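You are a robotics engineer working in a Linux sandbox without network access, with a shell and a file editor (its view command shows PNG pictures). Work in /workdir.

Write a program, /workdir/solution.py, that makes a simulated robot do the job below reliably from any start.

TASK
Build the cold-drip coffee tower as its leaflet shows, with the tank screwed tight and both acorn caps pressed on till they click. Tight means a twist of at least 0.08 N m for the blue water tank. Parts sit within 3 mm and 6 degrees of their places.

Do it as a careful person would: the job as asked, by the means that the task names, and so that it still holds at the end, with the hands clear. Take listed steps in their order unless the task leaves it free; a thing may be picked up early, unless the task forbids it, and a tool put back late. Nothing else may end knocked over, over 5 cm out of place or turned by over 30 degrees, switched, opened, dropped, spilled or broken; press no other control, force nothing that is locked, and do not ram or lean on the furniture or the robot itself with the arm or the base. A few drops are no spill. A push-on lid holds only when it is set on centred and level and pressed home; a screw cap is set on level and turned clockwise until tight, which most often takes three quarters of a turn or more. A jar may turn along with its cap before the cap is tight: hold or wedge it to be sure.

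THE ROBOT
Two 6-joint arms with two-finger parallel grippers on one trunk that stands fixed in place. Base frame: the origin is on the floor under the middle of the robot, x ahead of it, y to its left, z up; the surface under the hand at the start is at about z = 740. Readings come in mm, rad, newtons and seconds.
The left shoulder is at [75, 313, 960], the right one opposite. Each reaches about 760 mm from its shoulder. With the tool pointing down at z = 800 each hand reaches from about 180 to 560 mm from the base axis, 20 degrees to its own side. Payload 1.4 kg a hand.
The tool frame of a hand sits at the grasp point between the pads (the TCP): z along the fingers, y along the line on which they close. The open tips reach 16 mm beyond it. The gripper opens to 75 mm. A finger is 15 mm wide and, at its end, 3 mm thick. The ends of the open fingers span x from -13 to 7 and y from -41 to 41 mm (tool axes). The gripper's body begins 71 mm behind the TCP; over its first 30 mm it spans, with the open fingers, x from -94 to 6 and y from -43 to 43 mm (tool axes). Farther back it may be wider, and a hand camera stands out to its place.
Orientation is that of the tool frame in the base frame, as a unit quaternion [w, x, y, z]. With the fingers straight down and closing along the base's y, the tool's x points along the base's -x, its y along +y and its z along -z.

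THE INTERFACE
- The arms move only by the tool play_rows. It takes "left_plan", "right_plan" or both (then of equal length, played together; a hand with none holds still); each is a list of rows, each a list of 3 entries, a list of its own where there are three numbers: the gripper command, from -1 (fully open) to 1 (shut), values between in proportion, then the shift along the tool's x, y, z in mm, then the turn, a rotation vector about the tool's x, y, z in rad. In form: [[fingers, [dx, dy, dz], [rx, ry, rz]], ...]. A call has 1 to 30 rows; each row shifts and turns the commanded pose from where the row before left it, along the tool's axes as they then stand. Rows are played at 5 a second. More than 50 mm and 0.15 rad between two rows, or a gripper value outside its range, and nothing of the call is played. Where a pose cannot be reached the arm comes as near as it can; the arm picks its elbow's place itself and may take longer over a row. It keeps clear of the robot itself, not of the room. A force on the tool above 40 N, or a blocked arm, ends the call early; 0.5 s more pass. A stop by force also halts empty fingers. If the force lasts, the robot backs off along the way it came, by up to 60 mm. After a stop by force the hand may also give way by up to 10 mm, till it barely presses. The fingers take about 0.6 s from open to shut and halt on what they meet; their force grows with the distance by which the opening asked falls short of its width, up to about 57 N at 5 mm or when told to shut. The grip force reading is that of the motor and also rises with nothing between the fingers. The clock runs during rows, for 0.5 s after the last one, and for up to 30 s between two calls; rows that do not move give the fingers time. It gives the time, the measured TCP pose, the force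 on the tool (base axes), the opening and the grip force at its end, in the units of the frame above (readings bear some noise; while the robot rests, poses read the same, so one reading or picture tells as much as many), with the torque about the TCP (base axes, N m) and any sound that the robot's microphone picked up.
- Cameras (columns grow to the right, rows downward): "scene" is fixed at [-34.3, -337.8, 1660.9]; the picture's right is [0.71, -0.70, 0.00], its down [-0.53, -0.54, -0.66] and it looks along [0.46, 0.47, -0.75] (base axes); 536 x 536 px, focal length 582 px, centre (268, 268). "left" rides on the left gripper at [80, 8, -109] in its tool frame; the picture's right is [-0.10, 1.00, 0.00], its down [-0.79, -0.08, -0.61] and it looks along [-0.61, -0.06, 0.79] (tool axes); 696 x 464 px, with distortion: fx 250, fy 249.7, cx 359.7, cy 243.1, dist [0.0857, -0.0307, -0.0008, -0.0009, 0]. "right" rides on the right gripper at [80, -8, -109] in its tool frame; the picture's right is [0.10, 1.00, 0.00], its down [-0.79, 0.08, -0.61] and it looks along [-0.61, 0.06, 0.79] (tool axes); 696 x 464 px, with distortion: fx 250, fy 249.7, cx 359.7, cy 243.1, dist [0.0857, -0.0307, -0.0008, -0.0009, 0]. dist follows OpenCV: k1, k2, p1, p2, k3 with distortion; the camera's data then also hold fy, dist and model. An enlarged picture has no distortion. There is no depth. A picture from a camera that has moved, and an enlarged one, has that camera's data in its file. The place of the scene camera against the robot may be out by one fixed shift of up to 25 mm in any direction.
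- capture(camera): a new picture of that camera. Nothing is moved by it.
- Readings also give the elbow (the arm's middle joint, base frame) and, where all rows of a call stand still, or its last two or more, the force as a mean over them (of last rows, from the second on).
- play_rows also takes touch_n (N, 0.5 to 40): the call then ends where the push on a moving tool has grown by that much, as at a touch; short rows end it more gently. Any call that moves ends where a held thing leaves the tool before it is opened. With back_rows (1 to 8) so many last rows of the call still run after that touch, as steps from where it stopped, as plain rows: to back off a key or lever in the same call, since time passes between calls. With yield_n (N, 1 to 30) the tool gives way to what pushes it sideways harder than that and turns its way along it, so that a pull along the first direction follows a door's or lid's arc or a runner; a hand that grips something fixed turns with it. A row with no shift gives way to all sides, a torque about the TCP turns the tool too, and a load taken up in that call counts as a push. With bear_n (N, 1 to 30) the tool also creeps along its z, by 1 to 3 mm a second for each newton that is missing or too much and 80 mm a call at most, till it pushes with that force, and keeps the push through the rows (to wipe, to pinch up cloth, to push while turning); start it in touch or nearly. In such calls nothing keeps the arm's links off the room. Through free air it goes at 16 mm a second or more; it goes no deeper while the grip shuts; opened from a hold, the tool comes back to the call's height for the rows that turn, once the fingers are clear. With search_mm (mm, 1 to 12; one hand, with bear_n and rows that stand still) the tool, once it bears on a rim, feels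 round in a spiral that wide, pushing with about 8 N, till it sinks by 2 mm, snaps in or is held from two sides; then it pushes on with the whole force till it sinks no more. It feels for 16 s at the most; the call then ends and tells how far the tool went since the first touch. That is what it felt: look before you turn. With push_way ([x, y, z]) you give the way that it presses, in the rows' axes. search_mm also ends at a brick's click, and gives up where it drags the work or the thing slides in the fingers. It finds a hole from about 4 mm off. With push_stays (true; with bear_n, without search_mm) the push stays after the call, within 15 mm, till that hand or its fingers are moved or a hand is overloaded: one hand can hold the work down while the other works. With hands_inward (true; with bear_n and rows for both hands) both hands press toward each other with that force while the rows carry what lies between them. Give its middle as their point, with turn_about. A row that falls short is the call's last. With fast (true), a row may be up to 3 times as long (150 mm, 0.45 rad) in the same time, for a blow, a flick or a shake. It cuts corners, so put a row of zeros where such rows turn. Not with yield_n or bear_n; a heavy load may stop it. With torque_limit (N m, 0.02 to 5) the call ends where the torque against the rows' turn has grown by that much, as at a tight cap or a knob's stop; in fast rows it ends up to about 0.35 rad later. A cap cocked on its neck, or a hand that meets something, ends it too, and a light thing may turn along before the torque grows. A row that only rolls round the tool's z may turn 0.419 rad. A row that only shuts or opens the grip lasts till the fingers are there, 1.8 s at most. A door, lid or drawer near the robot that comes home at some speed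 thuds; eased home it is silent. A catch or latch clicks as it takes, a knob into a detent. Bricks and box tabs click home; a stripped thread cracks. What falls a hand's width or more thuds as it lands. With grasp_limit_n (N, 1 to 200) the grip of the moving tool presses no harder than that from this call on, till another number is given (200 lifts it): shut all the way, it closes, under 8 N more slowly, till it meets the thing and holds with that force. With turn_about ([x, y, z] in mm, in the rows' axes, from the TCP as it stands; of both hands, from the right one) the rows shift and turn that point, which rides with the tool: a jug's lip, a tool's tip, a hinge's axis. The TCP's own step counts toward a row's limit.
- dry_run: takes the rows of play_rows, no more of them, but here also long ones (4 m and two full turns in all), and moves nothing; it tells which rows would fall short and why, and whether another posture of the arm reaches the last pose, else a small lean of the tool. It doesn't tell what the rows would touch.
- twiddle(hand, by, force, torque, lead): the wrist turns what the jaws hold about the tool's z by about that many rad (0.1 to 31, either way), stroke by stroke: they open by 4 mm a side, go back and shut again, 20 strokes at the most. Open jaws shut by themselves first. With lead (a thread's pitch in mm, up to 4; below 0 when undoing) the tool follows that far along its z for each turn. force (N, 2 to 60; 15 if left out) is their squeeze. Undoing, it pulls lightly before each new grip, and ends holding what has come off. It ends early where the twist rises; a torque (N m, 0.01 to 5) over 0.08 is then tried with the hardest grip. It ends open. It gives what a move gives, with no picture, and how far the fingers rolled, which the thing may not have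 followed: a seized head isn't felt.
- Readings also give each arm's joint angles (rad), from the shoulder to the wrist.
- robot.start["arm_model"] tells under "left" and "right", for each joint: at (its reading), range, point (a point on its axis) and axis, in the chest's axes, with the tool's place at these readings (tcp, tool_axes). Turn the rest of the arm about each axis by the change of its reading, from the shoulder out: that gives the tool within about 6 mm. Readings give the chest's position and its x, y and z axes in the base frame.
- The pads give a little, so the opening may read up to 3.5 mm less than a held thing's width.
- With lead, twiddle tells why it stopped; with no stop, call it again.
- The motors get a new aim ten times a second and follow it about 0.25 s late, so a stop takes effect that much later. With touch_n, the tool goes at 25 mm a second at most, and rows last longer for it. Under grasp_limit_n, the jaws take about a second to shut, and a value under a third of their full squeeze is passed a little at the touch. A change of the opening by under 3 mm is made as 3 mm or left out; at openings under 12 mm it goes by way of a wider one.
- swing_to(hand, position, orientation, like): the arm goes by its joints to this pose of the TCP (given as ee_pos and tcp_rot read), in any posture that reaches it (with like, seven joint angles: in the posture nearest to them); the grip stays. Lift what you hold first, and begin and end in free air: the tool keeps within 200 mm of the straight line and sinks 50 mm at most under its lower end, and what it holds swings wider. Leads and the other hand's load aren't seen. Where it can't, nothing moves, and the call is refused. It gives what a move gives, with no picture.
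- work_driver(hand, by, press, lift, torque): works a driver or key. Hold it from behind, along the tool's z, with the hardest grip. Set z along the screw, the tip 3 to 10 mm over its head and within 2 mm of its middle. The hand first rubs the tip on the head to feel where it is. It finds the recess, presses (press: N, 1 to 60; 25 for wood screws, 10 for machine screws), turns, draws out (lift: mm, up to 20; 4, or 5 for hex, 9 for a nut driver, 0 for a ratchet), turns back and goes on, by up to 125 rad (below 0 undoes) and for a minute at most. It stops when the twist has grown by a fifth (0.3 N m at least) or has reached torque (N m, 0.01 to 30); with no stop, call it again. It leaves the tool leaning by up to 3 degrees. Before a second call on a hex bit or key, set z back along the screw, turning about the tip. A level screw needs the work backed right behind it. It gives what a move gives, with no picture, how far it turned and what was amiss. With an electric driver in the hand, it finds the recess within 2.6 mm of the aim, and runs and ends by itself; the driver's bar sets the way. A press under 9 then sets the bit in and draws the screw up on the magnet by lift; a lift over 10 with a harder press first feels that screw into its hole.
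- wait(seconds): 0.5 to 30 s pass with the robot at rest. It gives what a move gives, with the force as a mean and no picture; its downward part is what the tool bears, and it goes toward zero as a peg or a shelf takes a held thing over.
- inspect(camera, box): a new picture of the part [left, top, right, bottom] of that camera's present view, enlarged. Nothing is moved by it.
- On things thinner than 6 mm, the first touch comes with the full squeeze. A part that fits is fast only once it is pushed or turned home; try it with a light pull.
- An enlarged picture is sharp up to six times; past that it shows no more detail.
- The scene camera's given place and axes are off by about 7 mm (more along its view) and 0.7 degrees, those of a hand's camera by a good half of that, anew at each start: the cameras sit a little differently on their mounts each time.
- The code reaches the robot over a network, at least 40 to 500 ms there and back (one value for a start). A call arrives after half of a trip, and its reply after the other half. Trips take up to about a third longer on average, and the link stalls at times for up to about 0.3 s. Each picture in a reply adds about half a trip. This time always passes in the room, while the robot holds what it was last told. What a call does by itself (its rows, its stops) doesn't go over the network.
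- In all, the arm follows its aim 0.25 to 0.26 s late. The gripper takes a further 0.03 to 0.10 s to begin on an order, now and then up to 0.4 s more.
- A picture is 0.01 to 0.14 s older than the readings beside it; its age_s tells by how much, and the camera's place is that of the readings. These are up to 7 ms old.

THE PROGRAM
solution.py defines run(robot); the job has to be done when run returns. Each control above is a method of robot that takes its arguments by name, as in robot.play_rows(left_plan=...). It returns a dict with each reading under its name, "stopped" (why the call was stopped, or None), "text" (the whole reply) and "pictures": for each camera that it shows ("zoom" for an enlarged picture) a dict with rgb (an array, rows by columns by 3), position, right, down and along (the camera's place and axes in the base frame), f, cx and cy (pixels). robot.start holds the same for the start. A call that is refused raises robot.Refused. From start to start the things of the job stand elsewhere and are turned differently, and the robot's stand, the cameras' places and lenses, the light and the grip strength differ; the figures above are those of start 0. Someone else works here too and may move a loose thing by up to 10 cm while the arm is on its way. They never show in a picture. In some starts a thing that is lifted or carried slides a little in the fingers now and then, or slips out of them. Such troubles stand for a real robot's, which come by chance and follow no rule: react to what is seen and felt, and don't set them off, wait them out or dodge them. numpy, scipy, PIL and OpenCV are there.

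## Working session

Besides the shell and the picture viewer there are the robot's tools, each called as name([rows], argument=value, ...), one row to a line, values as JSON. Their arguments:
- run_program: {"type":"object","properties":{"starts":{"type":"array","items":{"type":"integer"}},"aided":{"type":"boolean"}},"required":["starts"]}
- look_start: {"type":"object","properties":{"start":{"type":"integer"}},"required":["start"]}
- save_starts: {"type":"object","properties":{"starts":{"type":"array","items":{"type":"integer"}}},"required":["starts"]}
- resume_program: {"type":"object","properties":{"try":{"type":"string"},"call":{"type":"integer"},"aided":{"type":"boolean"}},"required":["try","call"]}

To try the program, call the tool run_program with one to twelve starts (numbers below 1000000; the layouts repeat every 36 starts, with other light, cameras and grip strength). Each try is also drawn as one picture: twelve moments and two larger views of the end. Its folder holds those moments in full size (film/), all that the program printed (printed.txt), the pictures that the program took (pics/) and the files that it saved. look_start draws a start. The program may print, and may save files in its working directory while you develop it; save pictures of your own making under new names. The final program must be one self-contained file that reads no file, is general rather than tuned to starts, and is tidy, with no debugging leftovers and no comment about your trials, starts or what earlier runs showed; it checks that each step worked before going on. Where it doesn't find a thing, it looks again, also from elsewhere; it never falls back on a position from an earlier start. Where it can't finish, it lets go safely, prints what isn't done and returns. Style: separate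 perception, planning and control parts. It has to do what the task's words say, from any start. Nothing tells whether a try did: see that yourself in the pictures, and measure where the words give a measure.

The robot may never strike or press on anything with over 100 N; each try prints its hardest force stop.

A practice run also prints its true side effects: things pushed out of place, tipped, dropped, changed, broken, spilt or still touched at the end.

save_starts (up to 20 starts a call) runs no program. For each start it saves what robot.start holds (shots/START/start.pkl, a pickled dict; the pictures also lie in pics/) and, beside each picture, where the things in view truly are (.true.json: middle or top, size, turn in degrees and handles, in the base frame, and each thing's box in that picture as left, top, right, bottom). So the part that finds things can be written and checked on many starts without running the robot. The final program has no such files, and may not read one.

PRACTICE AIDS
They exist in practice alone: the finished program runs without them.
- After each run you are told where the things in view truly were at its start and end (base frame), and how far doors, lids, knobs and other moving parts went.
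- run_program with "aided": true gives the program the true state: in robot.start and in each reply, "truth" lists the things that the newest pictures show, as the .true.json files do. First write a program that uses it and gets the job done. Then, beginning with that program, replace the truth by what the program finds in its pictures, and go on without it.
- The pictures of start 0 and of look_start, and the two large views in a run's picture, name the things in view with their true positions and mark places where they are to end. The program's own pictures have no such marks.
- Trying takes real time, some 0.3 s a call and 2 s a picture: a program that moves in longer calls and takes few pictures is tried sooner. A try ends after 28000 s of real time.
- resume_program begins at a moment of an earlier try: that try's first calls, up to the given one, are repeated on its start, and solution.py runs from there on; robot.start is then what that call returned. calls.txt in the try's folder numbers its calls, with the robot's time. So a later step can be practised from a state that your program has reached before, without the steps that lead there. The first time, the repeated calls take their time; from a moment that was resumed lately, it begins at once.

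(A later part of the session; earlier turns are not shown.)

```bash
cd /workdir && cat src/30_kit.py src/44_scene.py src/50_planning.py
```

```text
# ======================================================================================
# The kit and the hands
# ======================================================================================

POST_X = 64.0
PLAY = 0.6
DOME = [(8.45 * np.cos(angle), 11.3 + 8.45 * np.sin(angle)) for angle in np.arange(0, 90, 15) * DEG]
SHAPES = {
    "base": Plate(179, 99.5, 26, 7.7, [(-POST_X, 6.4, 16, False), (POST_X, 6.4, 16, False), (0, 28.3, 16, False)]),
    "round-hole shelf": Plate(159.5, 57.5, 10, 4.5,
                              [(-POST_X, 5.6, 10, False), (POST_X, 5.6, 10, False), (0, 24.5, 10, False)]),
    "square-hole shelf": Plate(159.5, 47.5, 10, 4.5,
                               [(-POST_X, 5.6, 10, False), (POST_X, 5.6, 10, False), (0, 9.5, 10, True)]),
    "rack": Plate(230, 52, 22, 4.4),
    "block": Plate(160, 55, 40, 4),
    "cork pad": Lathe([(0, 0), (25.9, 0), (27.4, 1.5), (27.4, 7.8), (26.2, 9), (0, 9)], [3]),
    "carafe": Lathe([(0, 0), (24.8, 0), (27.25, 2.6), (27.25, 42), (21, 54), (21, 60), (18.2, 60), (18.2, 54),
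                     (24.45, 41.3), (24.45, 4), (0, 4)], [5, 6], clear=True),
    "funnel": Lathe([(4.9, 0), (16, 0), (17.4, 1.4), (17.4, 8), (23, 8), (23, 20), (4.9, 8)], [5, 6]),
    "two-pin post": Lathe([(0, 0), (3.8, 0), (5, 1.2), (5, 14), (9, 14), (9, 98), (5, 98), (5, 120.8), (3.8, 122),
                           (0, 122)], [5, 7]),
    "collar": Lathe([(21.45, 0), (22.7, 0), (23.9, 1.2), (23.9, 7), (28, 7), (28, 15), (22.55, 15), (21.45, 11.5)],
                    [5, 6]),
    "cup": Lathe([(0, 0), (18.8, 0), (20.8, 2), (20.8, 24), (26, 24), (26, 60), (23.1, 60), (23.1, 27), (18, 27),
                  (18, 4), (0, 4)], [5, 6], clear=True),
    "filter": Lathe([(0, 0), (16.3, 0), (17.3, 1), (17.3, 3), (2.5, 3), (2.5, 36), (6, 36), (6, 49), (5, 50), (0, 50)],
                    [3, 7]),
    "dish": Lathe([(5.9, 0), (21.3, 0), (22.5, 1.3), (22.5, 6), (26, 6), (26, 15), (23.35, 15), (22.2, 8.8), (5.9, 7)],
                  [5, 6, 8]),
    "socket post": Lathe([(0, 0), (9, 0), (9, 86), (5, 86), (5, 103.8), (3.8, 105), (0, 105)], [2, 4]),
    "acorn cap": Lathe([(0, 0), (8.45, 0), *DOME, (0, 19.75)], [2]),
    "valve": Keyed([(0, 0), (1.5, 0), (3.5, 9), (3.5, 31), (14, 31), (14, 46), (9.5, 46), (9.5, 33), (0, 33)],
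                   [5, 6], 8.9, 11, 31),
    "tank": Lathe([(0, 0), (9, 0), (9, 10), (28.05, 10), (28.05, 60.7), (25.2, 60.7), (25.2, 14), (0, 14)], [4, 5],
                  clear=True),
    "lid": Lathe([(0, 0), (23.1, 0), (24.6, 1.5), (24.6, 6), (28, 6), (28, 10), (27, 11), (7, 11), (7, 22.5),
                  (5.5, 24), (0, 24)], [5, 8]),
}

RACKED = [("two-pin post", 90, 8), ("two-pin post", 30, 8), ("socket post", -30, 6), ("socket post", -90, 6)]
TRAY = [cuboid((-58, 58), (-80, 80), (0, 4)), cuboid((-47, -37), (-80, 80), (0, 12)), cuboid((37, 47), (-80, 80), (0, 12))]
CORK_STAND = Lathe([(0, 0), (25, 0), (25, 12), (0, 12)])


class Part(NamedTuple):
    host: str  # the part of the tower that takes it
    seat: float  # the height of its foot over its host's foot
    width: float  # what it measures between the jaws
    tips: tuple  # heights over its foot at which the fingertips may end, the best first
    squeeze: float
    period: float = 0.0  # the turn that brings it onto itself; 0 if it is round
    rim: float = -np.inf  # the height over its seated foot at which the fingertips would meet the tower
    lead: float = 0.0  # how far it goes into its host before the fit gets close
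    proud: float = 0.0  # how far it may stand above its seat till it is pressed or screwed home

    @property
    def depth(self):
        """How far above its seat it is clear of its host."""
        return SHAPES[self.host].height - self.seat

    @property
    def entry(self):
        """How far above its seat it has to be centred."""
        return self.depth - self.lead


PARTS = {
    "cork pad": Part("base", 10, 54.8, (4.5,), 20, rim=16),
    "carafe": Part("base", 19, 54.5, (24,), 20),
    "funnel": Part("carafe", 52, 46, (10,), 20),
    "two-pin post": Part("base", 12, 18, (68, 76), 30),
    "round-hole shelf": Part("two-pin post", 98, 57.5, (-2, -5, 2), 35, np.pi),
    "collar": Part("round-hole shelf", 3, 56, (9,), 25, rim=7),
    "cup": Part("collar", -9, 52, (40,), 20),
    "filter": Part("cup", 4, 12, (39,), 20, lead=33),
    "dish": Part("cup", 54, 52, (7.5,), 20),
    "socket post": Part("two-pin post", 108, 18, (56, 64), 30),
    "square-hole shelf": Part("socket post", 86, 47.5, (-2, -5, 2), 35, np.pi),
    "acorn cap": Part("socket post", 96, 16.9, (4,), 55, rim=0, proud=2),
    "valve": Part("square-hole shelf", -21, 28, (34,), 30, np.pi / 2, rim=31, lead=9),
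    "tank": Part("valve", 36, 56.1, (38,), 20, proud=4.5),
    "lid": Part("tank", 54.7, 14, (13.5,), 25),
}
POSTS = ("two-pin post", "socket post")
PAIRED = (*POSTS, "acorn cap")
BURIED = ("cork pad", "filter")
# The leaflet's steps: each part, and the end of the tower that it goes to (0 for the middle).
STEPS = [(name, end) for name in PARTS for end in ((1, -1) if name in PAIRED else (0,))]

# A finger in tool axes, with y counted outward from its pad.
FINGER_END = [(7, 0, 16), (7, 3, 16), (-5, 0, 16), (-5, 3, 16), (-19, 0, 0), (-19, 5, 0),
              (7, 0, -11), (7, 7, -11), (-27, 0, -11), (-27, 7, -11)]
FINGER_ROOT = [(7, 0, -11), (7, 7, -11), (-27, 0, -11), (-27, 7, -11), (7, 23.5, -50), (-90, 23.5, -53), (-90, 4, -53),
               (7, 4.5, -66), (7, 23.5, -66), (-93, 4.5, -66), (-93, 23.5, -66)]
FINGERS = {side: [Convex(np.multiply(FINGER_END, [1, side, 1]), 5), Convex(np.multiply(FINGER_ROOT, [1, side, 1]), 11)]
           for side in (-1, 1)}
PALM = [cuboid((-94, 7), (-45, 45), (-92, -62)), cuboid((-76, -12), (-32, 32), (-200, -92), 20),
        cuboid((-12, 80), (-12, 12), (-135, -117))]
LINKS = [cuboid((-45, 310), (-45, 45), (-45, 45), 45), cuboid((-35, 285), (-35, 35), (-35, 70), 30),
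         cuboid((-35, 105), (-36, 36), (-40, 40), 25)]
PINCH, FINGERTIP = np.array([2.0, 0.0, 14.0]), np.array([1.0, 0.0, 16.0])
CAMERA_CASE = cuboid((-21, 21), (-17, 17), (-28, -0.5))
# The edges that the left camera sees on its own open gripper; the right one is its mirror image.
GRIPPER_EDGES = [[(7, 40.7, 13.3), (7, 44.7, -9.6)], [(7, -40.6, 13.3), (7, -44.6, -9.6)],
                 [(7, 46.8, -15.3), (7, 60.1, -47.3)], [(7, -46.7, -15.3), (7, -60.1, -47.3)],
                 [(7, 8, -62.4), (7, 25, -62.4)], [(7, 34, -67.3), (7, 57, -67.3)], [(7, -44, -61), (7, -59, -61)]]


class Setback(Exception):
    """A step didn't come out as planned."""


class Lost(Setback):
    """A thing isn't where it was taken to be."""

    def __init__(self, thing):
        super().__init__(f"the {thing.name} isn't where it should be")
        self.thing = thing


class Scene:
    """What is known of the table: the things of the kit, the tower so far and the fixed surroundings."""
    # For each thing that can be found by itself: its foot's height over the table, and the support that proves it.
    FINDABLE = {"base": (0, 0.5), "round-hole shelf": (12, 0.55), "square-hole shelf": (12, 0.6), "rack": (0, 0.55),
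                "block": (0, 0.45), "cork pad": (12, 0.33), "carafe": (0, 0.35), "funnel": (0, 0.45), "collar": (0, 0.45),
                "cup": (0, 0.32), "filter": (0, 0.35), "dish": (0, 0.4), "valve": (9, 0.4), "tank": (30, 0.35),
                "lid": (0, 0.45), "acorn cap": (0, 0.42)}
    WALL_Y = 700.0

    def __init__(self, hands):
        self.hands, self.things, self.tower, self.tray = hands, [], {}, None
        self.fixtures = [(cuboid((200, 1200), (-900, 900), (600, TABLE_Z), 500), np.eye(4)),
                         (cuboid((-500, 1200), (self.WALL_Y, 900), (0, 2000), 500), np.eye(4))]

    def named(self, name):
        return [thing for thing in self.things if thing.name == name]

    def loose(self, name):
        return [thing for thing in self.named(name) if thing not in self.tower.values()]

    def held_by(self, hand):
        return [thing for thing in self.things if thing.parent is hand]

    def screens(self):
        """All that a camera can't see through."""
        solids = [(thing.shape, thing.pose) for thing in self.things if not thing.shape.clear]
        return solids + [solid for hand in self.hands.values() for solid in hand.solids()]

    def stand(self, thing, frame, doubt=2.0):
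        """Notes that a thing stands upright at a pose, with a doubt (mm, degrees) as to where on the table."""
        thing.settle(upright(frame), (doubt, doubt, 0.5, 0, 0, doubt * isinstance(thing.shape, Plate)))
        if thing not in self.things:
            self.things.append(thing)

    def seat(self, name, end):
        """Where a part belongs, and the part of the tower that takes it."""
        part = PARTS[name]
        hosts = [(host, at) for (kind, at), host in self.tower.items() if kind == part.host and at * end >= 0]
        mouths = [apply(host.pose, (0 if at else end * POST_X, 0, part.seat + part.entry)) for host, at in hosts]
        along = mouths[0] - mouths[1] if len(hosts) == 2 else hosts[0][0].pose[:3, 0]
        return pose(np.mean(mouths, axis=0) - part.entry * UP, np.arctan2(along[1], along[0]) * UP), hosts[0][0]

    def straighten(self):
        """Expects the tower to stand plumb where its base was last seen, with each part within the play of its seat."""
        for step, thing in self.tower.items():
            if thing.name == "base":
                self.stand(thing, shifted(thing.pose, (TABLE_Z - thing.position[2]) * UP))
            else:
                seat, host = self.seat(*step)
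                thing.settle(seat, (PLAY, PLAY, 0.4, 0.5, 0.5, 0.7 * bool(PARTS[thing.name].period)), host)

    def examine(self, views, name, frame, doubt):
        """Fits an upright thing near a pose to the views; gives its support and its pose."""
        body = Body(name, SHAPES[name])
        body.settle(frame, (doubt, doubt, 0.5, 0, 0, 2 * isinstance(body.shape, Plate)))
        others = [thing for thing in self.things if thing.name != name or norm(thing.position - body.position) > 10]
        screens = [(thing.shape, thing.pose) for thing in [body, *others] if not thing.shape.clear]
        fit = Fit([body])
        for view in views:
            fit.add([view], [body], view.hand.solids() + screens)
        fit.refine((4, 3, 2))
        support = fit.support(body)
        body.deviation[2] = 0
        return support, body.pose

    def sightings(self, finder, name):
        """The poses in which the finder's views show a thing of a kind, the surest first."""
        foot, proof = self.FINDABLE[name]
        frames = finder.propose(SHAPES[name], TABLE_Z + foot, 8 if name == "acorn cap" else 3)
        found = sorted((self.examine(finder.views, name, frame, 3) for frame in frames), key=lambda option: -option[0])
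        return [frame for support, frame in found if support > proof]

    def posts_in_rack(self, views, name):
        """The poses of the racked posts of a kind; two of a kind share an end, the one that the views bear out."""
        options = [(0, [])]
        for rack, way in itertools.product(self.named("rack"), (1, -1)):
            posts = [(kind, *self.examine(views, kind, rack.pose @ pose((way * along, 0, foot)), 1.5))
                     for kind, along, foot in RACKED]
            options.append((sum(support for _, support, _ in posts),
                            [frame for kind, support, frame in posts if kind == name and support > 0.4]))
        return max(options, key=lambda option: option[0])[1]

    def missing(self):
        return [name for name in [*self.FINDABLE, *POSTS] if len(self.named(name)) < 1 + (name in PAIRED)]

    def take_stock(self, views):
        """Looks in the views for all that is missing of the kit."""
        finder = Finder(views, (250, -340), (850, 730))
        for name in self.missing():
            for frame in self.posts_in_rack(views, name) if name in POSTS else self.sightings(finder, name):
                if name in self.missing() and all(norm(frame[:3, 3] - thing.position) > 10 for thing in self.things):
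                    self.stand(Body(name, SHAPES[name]), frame)

    def add_holders(self):
        """Adds what the cork and the shelves lie on, and turns the valve's hidden square as its block is turned."""
        cork, lower, upper, valve, block = (self.named(name)[0] for name in (
            "cork pad", "round-hole shelf", "square-hole shelf", "valve", "block"))
        self.tray = pose([*(lower.position + upper.position)[:2] / 2, TABLE_Z], lower.pose[:3, :3])
        self.fixtures += [(piece, self.tray) for piece in TRAY] + [(CORK_STAND, pose([*cork.position[:2], TABLE_Z]))]
        self.stand(valve, pose(valve.position, block.pose[:3, :3]))

    def begin_tower(self):
        """Makes the base the tower's first part, with its end 1 to the left."""
        base = self.tower["base", 0] = self.named("base")[0]
        self.stand(base, pose(base.position, yaw_of(base.pose) % np.pi * UP))

    def add_leaflet(self, spots):
        """Adds the leaflet as a slab: the leaning plane that holds the most spots of texture behind the kit."""
        spots = spots[np.all((spots > (600, -60, TABLE_Z + 30)) & (spots < (1050, self.WALL_Y - 40, 1050)), axis=1)]
        triples = spots[np.random.default_rng(0).integers(len(spots), size=(500, 3))]
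        normals = unit(np.cross(triples[:, 1] - triples[:, 0], triples[:, 2] - triples[:, 0]))
        on_plane = np.abs(np.einsum("nmi,ni->nm", spots - triples[:, :1], normals)) < 5
        spots = spots[on_plane[np.argmax(on_plane.sum(axis=1) * (np.abs(normals[:, 0]) > 0.6))]]
        normal = np.linalg.svd(spots - spots.mean(axis=0), full_matrices=False)[2][2]
        normal *= np.sign(normal[0])
        level = unit(np.cross(UP, normal))
        frame = pose(spots.mean(axis=0), np.c_[normal, level, np.cross(normal, level)])
        low, high = np.percentile(apply(inverse(frame), spots), (0.5, 99.5), axis=0)
        self.fixtures.append((cuboid((0, 60), (low[1] - 40, high[1] + 40), (-300, high[2] + 60), 500), frame))


class Eyes:
    """Takes pictures with the hand cameras and brings the scene into line with them."""

    def __init__(self, robot, scene):
        self.robot, self.scene = robot, scene

    def view(self, hand, box):
        return View(self.robot.inspect(camera=hand.name, box=box)["pictures"]["zoom"], hand)

    def close_up(self, hand, points):
        """An enlarged view that takes in the points."""
        lens = self.robot.start["pictures"][hand.name]
        size = np.array(lens["rgb"].shape[1::-1])
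        local = apply(inverse(hand.pose @ hand.mount), points)
        pixels = local[:, :2] / np.maximum(local[:, 2:], 20) * lens["f"] + (lens["cx"], lens["cy"])
        margin = 22 * lens["f"] / np.median(norm(local))
        half = size / 2 * np.clip(np.max((np.ptp(pixels, axis=0) + 2 * margin) / size), 1 / 5.5, 1)
        centre = np.clip((pixels.min(axis=0) + pixels.max(axis=0)) / 2, half, size - half)
        return self.view(hand, np.rint([*(centre - half), *(centre + half)]).astype(int).tolist())

    def look(self, hands, points, groups):
        """Fits groups of bodies, each sought as one, to close-ups of the points; the first group places the cameras."""
        views, bodies = [self.close_up(hand, points) for hand in hands], sum(groups, [])
        fit = Fit(list(dict.fromkeys([*hands, *(link for body in bodies for link in body.lineage())])))
        for view in views:
            fit.add([view], groups[0], self.scene.screens(), search=True)
        for group in groups[1:]:
            fit.add(views, group, self.scene.screens(), search=True)
        fit.redraw(views, bodies, self.scene.screens())
        for body in bodies:
            fit.search_wider(body, views, self.scene.screens)
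        return fit


# ======================================================================================
# Planning: grips, postures and paths that keep clear of the scene
# ======================================================================================

STANDOFF, LIFT, HOVER = 55.0, 50.0, 22.0
JAW_GAP = 7.0


def backed_off(tool, distance=STANDOFF):
    return tool @ pose((0, 0, -distance))


def open_width(thing):
    return min(PARTS[thing.name].width + 2 * JAW_GAP, FULL_OPENING)


def tip_height(name, grip):
    """How high over a part's foot the fingertips end with a grip on it."""
    return min(apply(grip, FINGERS[side][0].skin + (0, side * PARTS[name].width / 2, 0))[:, 2].min() for side in FINGERS)


def drop_height(name, grip):
    """How far above its seat a part has to be let go because the fingers can't follow it."""
    return max(PARTS[name].rim + 1 - tip_height(name, grip), 0.0)


class Station(NamedTuple):
    """A place at which a thing is taken or let go."""
    frame: np.ndarray
    rise: float  # how far the thing goes straight up from there
    period: float = 0.0  # the thing may be turned there by multiples of this; 0 if any turn will do
    in_tower: bool = False


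class Planner:
    """Plans for one hand in the scene as it stands; bodies to ignore are no obstacles."""
    LEAST_ROOM = 0.05
    WIDE_BERTH, ARM_MARGIN = 25.0, 35.0
    RAISED = np.array([-0.1, 1.35, 0.9])

    def __init__(self, scene, hand, ignore=()):
        self.scene, self.hand = scene, hand
        self.load = [apply(inverse(hand.pose) @ thing.pose, thing.shape.skin)
                     for thing in scene.held_by(hand) if thing not in ignore]
        self.obstacles = scene.fixtures + [(thing.shape, thing.pose) for thing in scene.things
                                           if thing.parent is not hand and thing not in ignore]
        other = scene.hands[OTHER[hand.name]]
        if other not in ignore:
            self.avoid(other)

    def avoid(self, hand, margin=ARM_MARGIN):
        self.obstacles += [(Padded(shape, margin), frame) for shape, frame in hand.solids()]

    def skin(self, joints, opening=None):
        """Points all over the arm and its load."""
        hand = self.hand.at(joints, opening)
        return np.vstack([apply(frame, shape.skin) for shape, frame in hand.solids()]
                         + [apply(hand.pose, points) for points in self.load])

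    def gaps(self, points, extra=()):
        """How far each point is from the nearest obstacle, up to a wide berth."""
        gaps = np.full(len(points), self.WIDE_BERTH)
        low, high = points.min(axis=0), points.max(axis=0)
        for shape, frame in [*self.obstacles, *extra]:
            centre = apply(frame, (shape.low + shape.high) / 2)
            half = np.abs(frame[:3, :3]) @ (shape.high - shape.low) / 2 + self.WIDE_BERTH
            if np.all(centre + half > low) and np.all(centre - half < high):
                near = np.nonzero(np.all(np.abs(points - centre) < half, axis=1))[0]
                gaps[near] = np.minimum(gaps[near], shape.distance(apply(inverse(frame), points[near])))
        return gaps

    def is_roomy(self, joints):
        return self.gaps(self.skin(joints)).min() >= self.WIDE_BERTH

    def strain(self, tools):
        """What it costs the arm to take all these poses; infinite if it can't."""
        joints, rooms = zip(*map(self.hand.joints_for, tools))
        if min(rooms) < self.LEAST_ROOM:
            return np.inf
        return 60 * max(0.22 - min(rooms), 0) ** 2 + 0.6 * (joints[0][4] - np.pi / 2) ** 2 + 0.25 * joints[0][5] ** 2

    def crowding(self, tool, opening, extra):
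        """What it costs that the open hand comes near other things on its way to a pose; infinite if it touches."""
        cost = 0.0
        for distance in (0, STANDOFF / 2, STANDOFF):
            points = self.skin(self.hand.joints_for(backed_off(tool, distance))[0], opening)
            wanted = np.clip(0.13 * (norm(points - apply(tool, PINCH)) - opening / 2), 1.5, 20)
            share = np.min(self.gaps(points, extra) / wanted)
            if share < 0.3:
                return np.inf
            cost = max(cost, 8 * max(1 - share, 0) ** 2)
        return cost

    def best_turn(self, thing, grip, station):
        """The cost and the tool's pose for the turn of a thing at a station that suits a grip best."""
        top = station.frame[:3, 3] + station.rise * UP
        frame = shifted(station.frame, station.in_tower * (drop_height(thing.name, grip) + 1) * UP)
        extra = [] if thing.parent is self.hand else [(thing.shape, frame)]
        turns = np.arange(0, 6.28, station.period or 12 * DEG)
        tools = np.array([frame @ pose(turn=angle * UP) @ grip for angle in turns])
        tools = tools[solve_joints(self.hand.name, tools)[1] > -0.15]
        strains = [self.strain([tool, shifted(tool, top - frame[:3, 3]), backed_off(tool)]) for tool in tools]
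        best = (np.inf, None)
        for index in np.argsort(strains):
            if strains[index] < best[0]:
                cost = strains[index] + self.crowding(tools[index], open_width(thing), extra)
                best = min(best, (cost, tools[index]), key=lambda option: option[0])
        return best

    def best_grip(self, thing, destination=None):
        """The tool's pose for taking a thing so that it can be brought to a station; None if there is none."""
        best = (np.inf, None)
        for cost, grip in sorted(grips_for(thing.name), key=lambda option: option[0]):
            if cost < best[0]:
                taking, tool = self.best_turn(thing, grip, Station(thing.pose, LIFT, PARTS[thing.name].period))
                cost += taking
                if destination and cost < best[0]:
                    cost += self.best_turn(thing, grip, destination)[0]
                best = min(best, (cost, tool), key=lambda option: option[0])
        return best[1]

    def free_spots(self, thing):
        """Stations on the table with room around them for a thing, the roomiest and nearest to the left arm first."""
        spots = np.array(list(itertools.product(range(360, 600, 20), range(-140, 640, 20), [TABLE_Z + 8.0])))
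        room = np.min([shape.distance(apply(inverse(frame), spots)) for shape, frame in self.obstacles[1:]], axis=0)
        room -= thing.shape.radius
        merits = np.minimum(room, 40) - 0.1 * norm(spots - SHOULDER["left"]) - 0.1 * norm(spots - thing.position)
        return [Station(pose(spots[index] - 8 * UP), LIFT) for index in np.argsort(-merits) if room[index] > 12]

    def hook(self, shelf, pull):
        """The pose in which the shut fingertips reach into a shelf's middle hole to draw it along; None if there is none."""
        best = (np.inf, None)
        for tilt, swing in itertools.product(np.arange(20, 56, 5) * DEG, np.arange(-30, 31, 10) * DEG):
            tool = tool_pose(shelf.position + 3 * UP, tilt, bearing(self.hand.name, shelf.position) + swing) @ pose((-5, 0, -16))
            cost = self.strain([tool, shifted(tool, 30 * UP), shifted(tool, pull)]) + tilt ** 2
            if cost < best[0]:
                cost += sum(self.crowding(shifted(tool, share * pull), 0, []) for share in (0, 0.5, 1))
                best = min(best, (cost, tool), key=lambda option: option[0])
        return best[1]

    def swing(self, thing, way):
        """How far the hand can circle a thing that it holds, counter-clockwise (way 1) or clockwise (-1)."""
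        angle = 0.0
        while abs(angle) < 100 * DEG:
            tool = turned(self.hand.pose, (angle + way * 5 * DEG) * UP, thing.position)
            if self.strain([tool, backed_off(tool, 30)]) > 2 or self.crowding(tool, open_width(thing), []) > 1:
                break
            angle += way * 5 * DEG
        return angle

    def path(self, goal):
        """The shortest of some ways by raised postures to the goal's joints that keeps its distance."""
        ends = (self.hand.joints, goal)
        tips = [forward(self.hand.name, joints)[:3, 3] for joints in ends]
        slack = [self.gaps(self.skin(joints)).min() for joints in ends]

        @functools.cache
        def margin(first, last):
            least = np.inf
            for joints in np.linspace(first, last, int(travel(np.subtract(last, first)) / 25) + 2):
                tip = forward(self.hand.name, joints)[:3, 3]
                wanted = min(self.WIDE_BERTH, *(0.7 * gap - 1 + 0.15 * norm(tip - end) for gap, end in zip(slack, tips)))
                least = min(least, self.gaps(self.skin(joints)).min() - wanted)
                if least < -10:
                    break
            return least

        def detours(joints):
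            raised = np.r_[joints[0], self.RAISED, joints[4:]]
            return ([joints + share * (raised - joints) for share in (0, 0.25, 0.55, 1)]
                    + [joints - [0, angle, 0, 0, 0, 0] for angle in (0.1, 0.22, 0.4)])

        routes = [[ends[0], first, last, goal] for first, last in itertools.product(*map(detours, ends))]
        best = (-10.0, None)
        for route in sorted(routes, key=lambda route: sum(map(travel, np.diff(route, axis=0)))):
            least = min(margin(tuple(first), tuple(last)) for first, last in zip(route, route[1:]))
            best = max(best, (least, route[1:]), key=lambda option: option[0])
            if least >= 0:
                break
        return best[1]

    def watch_post(self, points, screens, other_eye):
        """The joints from which this hand's camera best sees the points, across the sight of another eye."""
        centre, options = points.mean(axis=0), []
        for swing, dip, distance in itertools.product(np.arange(-60, 61, 15) * DEG, np.array([15, 28, 40]) * DEG, (270, 340, 430)):
            heading = bearing(self.hand.name, centre) + swing
            eye = centre - distance * tool_pose(centre, np.pi / 2 - dip, heading)[:3, 2]
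            tool = tool_pose(eye, 57 * DEG - dip, heading) @ pose(-self.hand.mount[:3, 3])
            alike = unit(eye - centre) @ unit(other_eye - centre)
            cost = self.strain([tool]) + 3 * alike ** 2 + distance / 300 - dip
            if np.isfinite(cost):
                options.append((cost + 4 * hidden(points, eye, screens).mean(), self.hand.joints_for(tool)[0]))
        options.sort(key=lambda option: option[0])
        return next((joints for _, joints in options if self.is_roomy(joints)), None)


def grips_for(name):
    """Ways to hold a part: what each costs, and the tool's pose in the part's frame.

    The jaws close level, but a board may also be pinched by two opposite edges, with the hand leaning across it.
    """
    part, board = PARTS[name], isinstance(SHAPES[name], Plate)
    tilts = np.arange(-45, 46, 15) if board else np.arange(10, 81, 5)
    leans = np.array([0, -7, 7, -13, 13] if board else [0]) * DEG
    headings = np.arange(0, part.period, 15 * DEG) if part.period and not board else [0.0]
    for tilt, lean, heading, (rank, tips) in itertools.product(tilts * DEG, leans, headings, enumerate(part.tips)):
        grip = pose(turn=(lean, 0, 0)) @ tool_pose((0, 0, 0), tilt, heading) @ pose(-PINCH)
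        lowest = min(apply(grip, FINGERS[side][0].skin + (0, side * part.width / 2, 0))[:, 2].min() for side in FINGERS)
        if bool(lean) == (tips < -3):
            yield 1.5 * tilt ** 2 + 3 * abs(lean) + 0.3 * rank, shifted(grip, (tips - lowest) * UP)
```

```bash
cd /workdir && cat src/10_geometry.py src/43_finder.py dev/harness.py dev/t1.py
```

```text
"""Builds the cold-drip coffee tower with two soft arms and their hand cameras.

The file runs from the ground up: geometry, shapes, perception, planning, control, the job.
Lengths are in mm, angles in rad, forces in N; poses are 4 x 4 matrices in the base frame.
"""
import copy
import functools
import itertools
from typing import NamedTuple

import cv2
import numpy as np
from scipy.linalg import block_diag
from scipy.sparse import coo_matrix
from scipy.sparse.csgraph import connected_components
from scipy.spatial import ConvexHull
from scipy.spatial.transform import Rotation

# ======================================================================================
# Geometry and kinematics
# ======================================================================================

DEG = np.pi / 180
UP = np.array([0.0, 0.0, 1.0])
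LEVEL = np.array([1.0, 1.0, 0.0])
TABLE_Z = 740.0
HANDS = ("left", "right")
SIDE = {"left": 1, "right": -1}
OTHER = {"left": "right", "right": "left"}
SHOULDER = {hand: np.array([60.0, 300.0 * side, 960.0]) for hand, side in SIDE.items()}
SHOULDER_OUT, UPPER_ARM, FOREARM, FOREARM_RISE, WRIST_LINK = 20.0, 264.0, 245.0, 60.0, 74.05
WRIST_TO_TCP = np.array([44.0, 0.0, 166.3])
TOOL_AXES = np.array([[0.0, 0.0, 1.0], [0.0, 1.0, 0.0], [-1.0, 0.0, 0.0]])
JOINT_LOW = np.array([-2.583, -1.535, 0.035, -1.535, 0.035, -2.059])
JOINT_HIGH = np.array([3.019, 2.059, 3.054, 1.535, 3.106, 2.059])
FULL_OPENING = 75.0


def rot(vector):
    return cv2.Rodrigues(np.asarray(vector, float))[0]


def rotvec(matrix):
    return Rotation.from_matrix(matrix[:3, :3]).as_rotvec()


def pose(position=(0, 0, 0), turn=(0, 0, 0)):
    """A pose from a position and a rotation vector or matrix."""
    result = np.eye(4)
    result[:3, :3] = turn if np.ndim(turn) == 2 else rot(turn)
    result[:3, 3] = position
    return result


def inverse(frame):
    return pose(-frame[:3, 3] @ frame[:3, :3], frame[:3, :3].T)


def apply(frame, points):
    return np.asarray(points) @ frame[:3, :3].T + frame[:3, 3]


def shifted(frame, shift):
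    return pose(frame[:3, 3] + shift, frame[:3, :3])


def turned(frame, turn, centre):
    """The frame turned by a rotation vector about a point, both in base axes."""
    return pose(centre, turn) @ shifted(frame, -np.asarray(centre))


def blend(first, last, share):
    step = inverse(first) @ last
    return first @ pose(step[:3, 3] * share, rotvec(step) * share)


def norm(vectors):
    return np.sqrt(np.sum(np.square(vectors), axis=-1))


def unit(vectors):
    return vectors / (norm(vectors)[..., None] + 1e-12)


def wrapped(angle, period=2 * np.pi):
    return (angle + period / 2) % period - period / 2


def yaw_of(frame):
    return np.arctan2(frame[1, 0], frame[0, 0])


def tilt_of(frame):
    return np.arccos(np.clip(frame[2, 2], -1, 1))


def upright(frame):
    """The frame set upright by the shortest turn."""
    return turned(frame, unit(np.cross(frame[:3, 2], UP)) * tilt_of(frame), frame[:3, 3])


def adjoint(frame):
    """Maps a small shift and turn in the frame's own axes to a twist about the base origin."""
    result = np.zeros((6, 6))
    result[:3, :3] = result[3:, 3:] = frame[:3, :3]
    result[:3, 3:] = np.cross(frame[:3, 3], frame[:3, :3].T).T
    return result


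def tool_pose(position, tilt, heading, roll=0.0):
    """The tool leaning by tilt from straight down toward heading; at no roll the jaws are level."""
    return pose(position, rot(heading * UP) @ rot([0, np.pi - tilt, 0]) @ rot(roll * UP))


def bearing(hand, point):
    return np.arctan2(point[1] - SHOULDER[hand][1], point[0] - SHOULDER[hand][0])


def chain(hand, joints):
    """The tool's pose, and a point and the axis of each of the six joints."""
    side = SIDE[hand]
    plane = rot(-side * joints[0] * UP)
    upper, fore, wrist = (plane @ rot([0, pitch, 0]) for pitch in np.cumsum(joints[1:4]) - np.pi / 2)
    links = [SHOULDER[hand], plane[:, 0] * SHOULDER_OUT, upper[:, 0] * UPPER_ARM,
             fore @ [FOREARM, 0, FOREARM_RISE], wrist[:, 0] * WRIST_LINK, np.zeros(3)]
    points = np.cumsum(links, axis=0)
    tool = wrist @ rot(side * (joints[4] - np.pi / 2) * UP) @ rot([-side * joints[5], 0, 0]) @ TOOL_AXES
    axes = np.array([-side * UP, plane[:, 1], plane[:, 1], plane[:, 1], side * wrist[:, 2], -side * tool[:, 2]])
    return pose(points[5] + tool @ WRIST_TO_TCP, tool), points, axes


def forward(hand, joints):
    return chain(hand, joints)[0]


def solve_joints(hand, tools):
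    """Joint angles for one tool pose or a stack of them, and how far (rad) they stay from any limit."""
    side = SIDE[hand]
    axes = tools[..., :3, :3]
    x, y, z = np.moveaxis(tools[..., :3, 3] - axes @ WRIST_TO_TCP - SHOULDER[hand], -1, 0)
    yaw = np.arctan2(y, x)
    axes = axes @ TOOL_AXES.T
    cos, sin = np.cos(yaw)[..., None], np.sin(yaw)[..., None]
    ahead = cos * axes[..., 0, :] + sin * axes[..., 1, :]
    across = cos * axes[..., 1, :] - sin * axes[..., 0, :]
    pitch = np.arctan2(-axes[..., 2, 0], ahead[..., 0]) + np.pi / 2
    out = np.hypot(x, y) - SHOULDER_OUT - WRIST_LINK * np.sin(pitch)
    high = z - WRIST_LINK * np.cos(pitch)
    fore = np.hypot(FOREARM, FOREARM_RISE)
    stretch = (out ** 2 + high ** 2 - UPPER_ARM ** 2 - fore ** 2) / (2 * UPPER_ARM * fore)
    bend = np.arccos(np.clip(stretch, -1, 1))
    shoulder = np.arctan2(out, high) - np.arctan2(fore * np.sin(bend), UPPER_ARM + fore * np.cos(bend))
    elbow = bend + np.arctan2(FOREARM_RISE, FOREARM)
    joints = np.stack([-side * yaw, shoulder, elbow, pitch - shoulder - elbow,
                       np.pi / 2 + side * np.arcsin(np.clip(across[..., 0], -1, 1)),
                       side * np.arctan2(across[..., 2], across[..., 1])], axis=-1)
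    room = np.minimum(joints - JOINT_LOW, JOINT_HIGH - joints).min(axis=-1)
    return joints, np.minimum(room, np.where(stretch < 1, bend / 4, 1 - stretch))


def travel(step):
    """About how far (mm) a change of the joint angles moves the hand's fastest point."""
    return norm(step * np.array([500, 450, 350, 250, 220, 200]))


class Finder:
    """Proposes places for upright shapes from maps of the edges that many views agree on at each height."""
    CELL, LEVEL = 1.25, 3.0

    def __init__(self, views, low, high):
        self.views, self.low = views, np.array(low, float)
        self.size = tuple(int(span / self.CELL) for span in np.subtract(high, low))
        self.masks = [view.free_of_gripper() for view in views]
        self.maps = {}

    def edge_map(self, level):
        if level not in self.maps:
            total, weight = 0.0, 0.3
            for view, mask in zip(self.views, self.masks):
                camera = inverse(view.camera)
                lens = np.array([[view.focal, 0, view.centre[0]], [0, view.focal, view.centre[1]], [0, 0, 1]])
                warp = lens @ np.c_[camera[:3, :2] * self.CELL, apply(camera, [*self.low, level * self.LEVEL])]
                image, seen = (cv2.warpPerspective(source, warp, self.size, flags=cv2.INTER_LINEAR | cv2.WARP_INVERSE_MAP)
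                               for source in (view.image, mask))
                eye = view.camera[:3, 3] - [*self.low, level * self.LEVEL]
                x, y = (((np.arange(self.size[k]) * self.CELL - eye[k]) / eye[2]).astype(np.float32) for k in (0, 1))
                share = cv2.erode(seen, np.ones((7, 7), np.uint8)) / (1 + (x ** 2 + y[:, None] ** 2) ** 2)
                total = total + edge_field(image, 2 * Outline.FAINTEST) * share[..., None]
                weight = weight + share
            self.maps[level] = (total / weight[..., None]).astype(np.float16)
        return self.maps[level].astype(np.float32)

    def merits(self, rows):
        """For each cell, how well the edge rows (point and tangent about the origin) lie on the maps there."""
        half = int(np.abs(rows[:, :2]).max() / self.CELL) + 2
        levels, total = np.rint(rows[:, 2] / self.LEVEL), 0.0
        for level in np.unique(levels):
            some = rows[levels == level]
            stamp = np.zeros((2 * half + 1, 2 * half + 1, 2), np.float32)
            cells = np.rint(some[:, :2] / self.CELL).astype(int) + half
            np.add.at(stamp, (cells[:, 1], cells[:, 0]), -doubled(some[:, 3:5]))
            total = total + cv2.matchTemplate(cv2.copyMakeBorder(self.edge_map(level), *[half] * 4, 0), stamp, cv2.TM_CCORR)
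        return total / len(rows)

    def propose(self, shape, foot, count):
        """The likeliest poses of a shape whose foot is at a given height."""
        rows = shape.top_edges(self.CELL)
        best, yaws = np.full(self.size[::-1], -1.0), np.zeros(self.size[::-1])
        for yaw in np.arange(0, np.pi, 3.5 / shape.radius) if isinstance(shape, Plate) else [0.0]:
            frame = pose(foot * UP, yaw * UP)
            merits = self.merits(np.c_[apply(frame, rows[:, :3]), rows[:, 3:] @ frame[:3, :3].T])
            yaws[merits > best] = yaw
            best = np.maximum(best, merits)
        frames = []
        for _ in range(count):
            cell = cv2.minMaxLoc(best)[3]
            frames.append(pose([*(self.low + np.multiply(cell, self.CELL)), foot], yaws[cell[::-1]] * UP))
            cv2.circle(best, cell, 5, -1, -1)
        return frames
# appended to the program in development
import sys, os, pickle, time, traceback
sys.path.insert(0, '/workdir/dev')
import lib0
cv2.setNumThreads(1)
np.set_printoptions(precision=1, suppress=True, linewidth=220)
DEV = dict(n=0, calls=0, t=0.0)
class Rec(lib0.Rec):
    def _put(s, name, kw, r):
        DEV['calls'] += name != 'start'; DEV['t'] = r.get('time_s', DEV['t'])
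        if r.get('truth'): DEV['truth'] = r['truth']
        extra = [l for l in r.get('text', '').split('\n') if l and not l.startswith(('left', 'right', 'chest', 'time', 'head'))]
        if name not in ('inspect', 'start', 'capture') and (extra or r.get('stopped')): print('   TEXT', DEV['calls'], r.get('stopped'), extra)
        super()._put(name, kw, r)
def overlay(view, outlines):
    im = np.ascontiguousarray(view.image[..., ::-1])
    for o in outlines:
        if o.view is view:
            for a, k in zip(o.project()[0], o.matches()):
                if np.all(np.abs(a) < 5000): cv2.circle(im, (int(a[0]*16), int(a[1]*16)), 14, (0,255,0) if k else (0,0,255), -1, cv2.LINE_AA, 4)
    return im[::-1, ::-1]
def six(T): return np.r_[T[:3, 3], rotvec(T) / DEG]
def dump(obj, name):
    import types
    mod = sys.modules.setdefault('sol', types.ModuleType('sol'))
    for k, v in list(globals().items()):
        if isinstance(v, type) and v.__module__ in (__name__, 'sol'): v.__module__ = 'sol'; setattr(mod, k, v)
    class P(pickle.Pickler):
        def persistent_id(s, o):
            if isinstance(o, (Lathe, Plate)): return next((k for k, v in SHAPES.items() if v is o), None)
    with open(name, 'wb') as f: P(f).dump(obj)
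def undump(name):
    class U(pickle.Unpickler):
        def persistent_load(s, k): return SHAPES[k]
        def find_class(s, m, n): return globals()[n] if m == 'sol' else super().find_class(m, n)
    return U(open(name, 'rb')).load()
def wrap(cls, name):
    def deco(f):
        old = getattr(cls, name); setattr(cls, name, lambda *a, **k: f(old, *a, **k))
    return deco
@wrap(Eyes, 'close_up')
def _(old, self, *a, **k):
    v = old(self, *a, **k); DEV.setdefault('views', []).append((v, DEV['calls'])); return v
@wrap(Eyes, 'look')
def _(old, self, hands, points, groups, *a, **k):
    DEV['n'] += 1; DEV['views'] = []; t = time.process_time(); thing = groups[-1][-1]; before = thing.pose
    dump((self.scene, hands, points, groups), 'L/%03d.pkl' % DEV['n'])
    fit = old(self, hands, points, groups, *a, **k)
    line = '  look %d c%d t%.0f cpu%.1f %s sup %.2f moved %s' % (DEV['n'], DEV['calls'], DEV['t'], time.process_time() - t, thing.name[:7], fit.support(thing), np.r_[thing.position - before[:3, 3], rotvec(thing.pose @ inverse(before)) / DEG])
    if len(groups) > 1:
        line += ' tower ' + ' '.join('%d' % (100 * fit.support(b)) for b in groups[0])
        if DEV.get('step'): line += ' off seat %s tilt %.1f' % (thing.position - self.scene.seat(*DEV['step'])[0][:3, 3], tilt_of(thing.pose) / DEG)
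    line += ' hand ' + ' '.join('%.1f' % norm(h.deviation) for h in hands)
    print(line)
    cv2.imwrite('L/%03d.jpg' % DEV['n'], np.hstack([cv2.resize(overlay(v, fit.outlines), (696, 464)) for v, _ in DEV['views']]))
    pickle.dump([(c, v.nominal_focal, v.centre) for v, c in DEV['views']], open('L/%03d.views' % DEV['n'], 'wb'))
    return fit
@wrap(Arm, 'steer')
def _(old, self, tool, point, *a, **k):
    c = DEV['calls']; r = old(self, tool, point, *a, **k)
    print('   steer', DEV['calls'] - c, r, apply(self.hand.pose, point) - apply(tool, point), 'rot', rotvec(self.hand.pose @ inverse(tool)) / DEG); return r
@wrap(Arm, 'lower')
def _(old, self, tool, point, *a, **k):
    c = DEV['calls']; DEV['trail'] = []; r = old(self, tool, point, *a, **k)
    print('   lower', DEV['calls'] - c, r, ' '.join('%.1f,%.1f,%.1f' % tuple(-m) for m in DEV['trail'] + [self.miss(tool, point)]), 'rot', rotvec(self.hand.pose @ inverse(tool)) / DEG); return r
@wrap(Arm, 'correction')
def _(old, self, shift, point, tool):
    DEV.setdefault('trail', []).append(self.miss(tool, point)); return old(self, shift, point, tool)
@wrap(Builder, 'press')
def _(old, self, arm, *a, **k):
    DEV['trail'] = []; r = old(self, arm, *a, **k)
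    print('   press', r, 3 * len(DEV['trail']), 'N', arm.heard, ' '.join('%.1f,%.1f,%.1f' % tuple(-m) for m in DEV['trail'][1:])); return r
@wrap(Arm, 'call')
def _(old, self, *a, **k):
    self.robot.tag = dict(h=self.hand.name, before=self.command, where=[f.name for f in traceback.extract_stack()[-14:] if f.name not in ('_', '<lambda>')]); return old(self, *a, **k)
@wrap(Arm, 'shut')
def _(old, self, *a, **k):
    p = self.hand.pose; r = old(self, *a, **k); T = self.hand.pose
    print('   shut', self.hand.name, self.hand.opening, 'tilt %.0f head %.0f' % (np.arccos(-T[2,2]) / DEG, np.arctan2(T[1,2], T[0,2]) / DEG), 'hand moved', six(inverse(p) @ T)); return r
def begin(robot, state=None):
    sys.stdout = open('out.txt', 'w', buffering=1); os.makedirs('L', exist_ok=True)
    robot = Rec(robot); B = Builder(robot)
    if state:
        scene, arms = undump(state); B.hands = scene.hands; B.scene = B.eyes.scene = scene
        for n, arm in B.arms.items():
            arm.hand, arm.hands = B.hands[n], list(B.hands.values()); arm.command, arm.jaws, arm.in_step = arms[n]
    return B
def checkpoint(B, name):
    dump((B.scene, {n: (a.command, a.jaws, a.in_step) for n, a in B.arms.items()}), 'L/state_%s.pkl' % name); print('CHECKPOINT', name, 'call', DEV['calls'], 't', DEV['t'], 'cpu %.0f' % time.process_time(), 'rss', __import__('resource').getrusage(0).ru_maxrss // 1024, time.strftime('%H:%M'))
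def fail():
    e = sys.exc_info()[1]; print('FAIL', repr(e), [(f.name, f.lineno) for f in traceback.extract_tb(e.__traceback__) if f.name not in ('_', '<lambda>')])
def run(robot):
    B = begin(robot)
    try:
        B.survey(); checkpoint(B, 'survey')
        for k, step in enumerate(STEPS):
            DEV['step'] = step; print('STEP', step); B.accomplish(step); checkpoint(B, k)
    except Exception: fail(); checkpoint(B, 'end')
```

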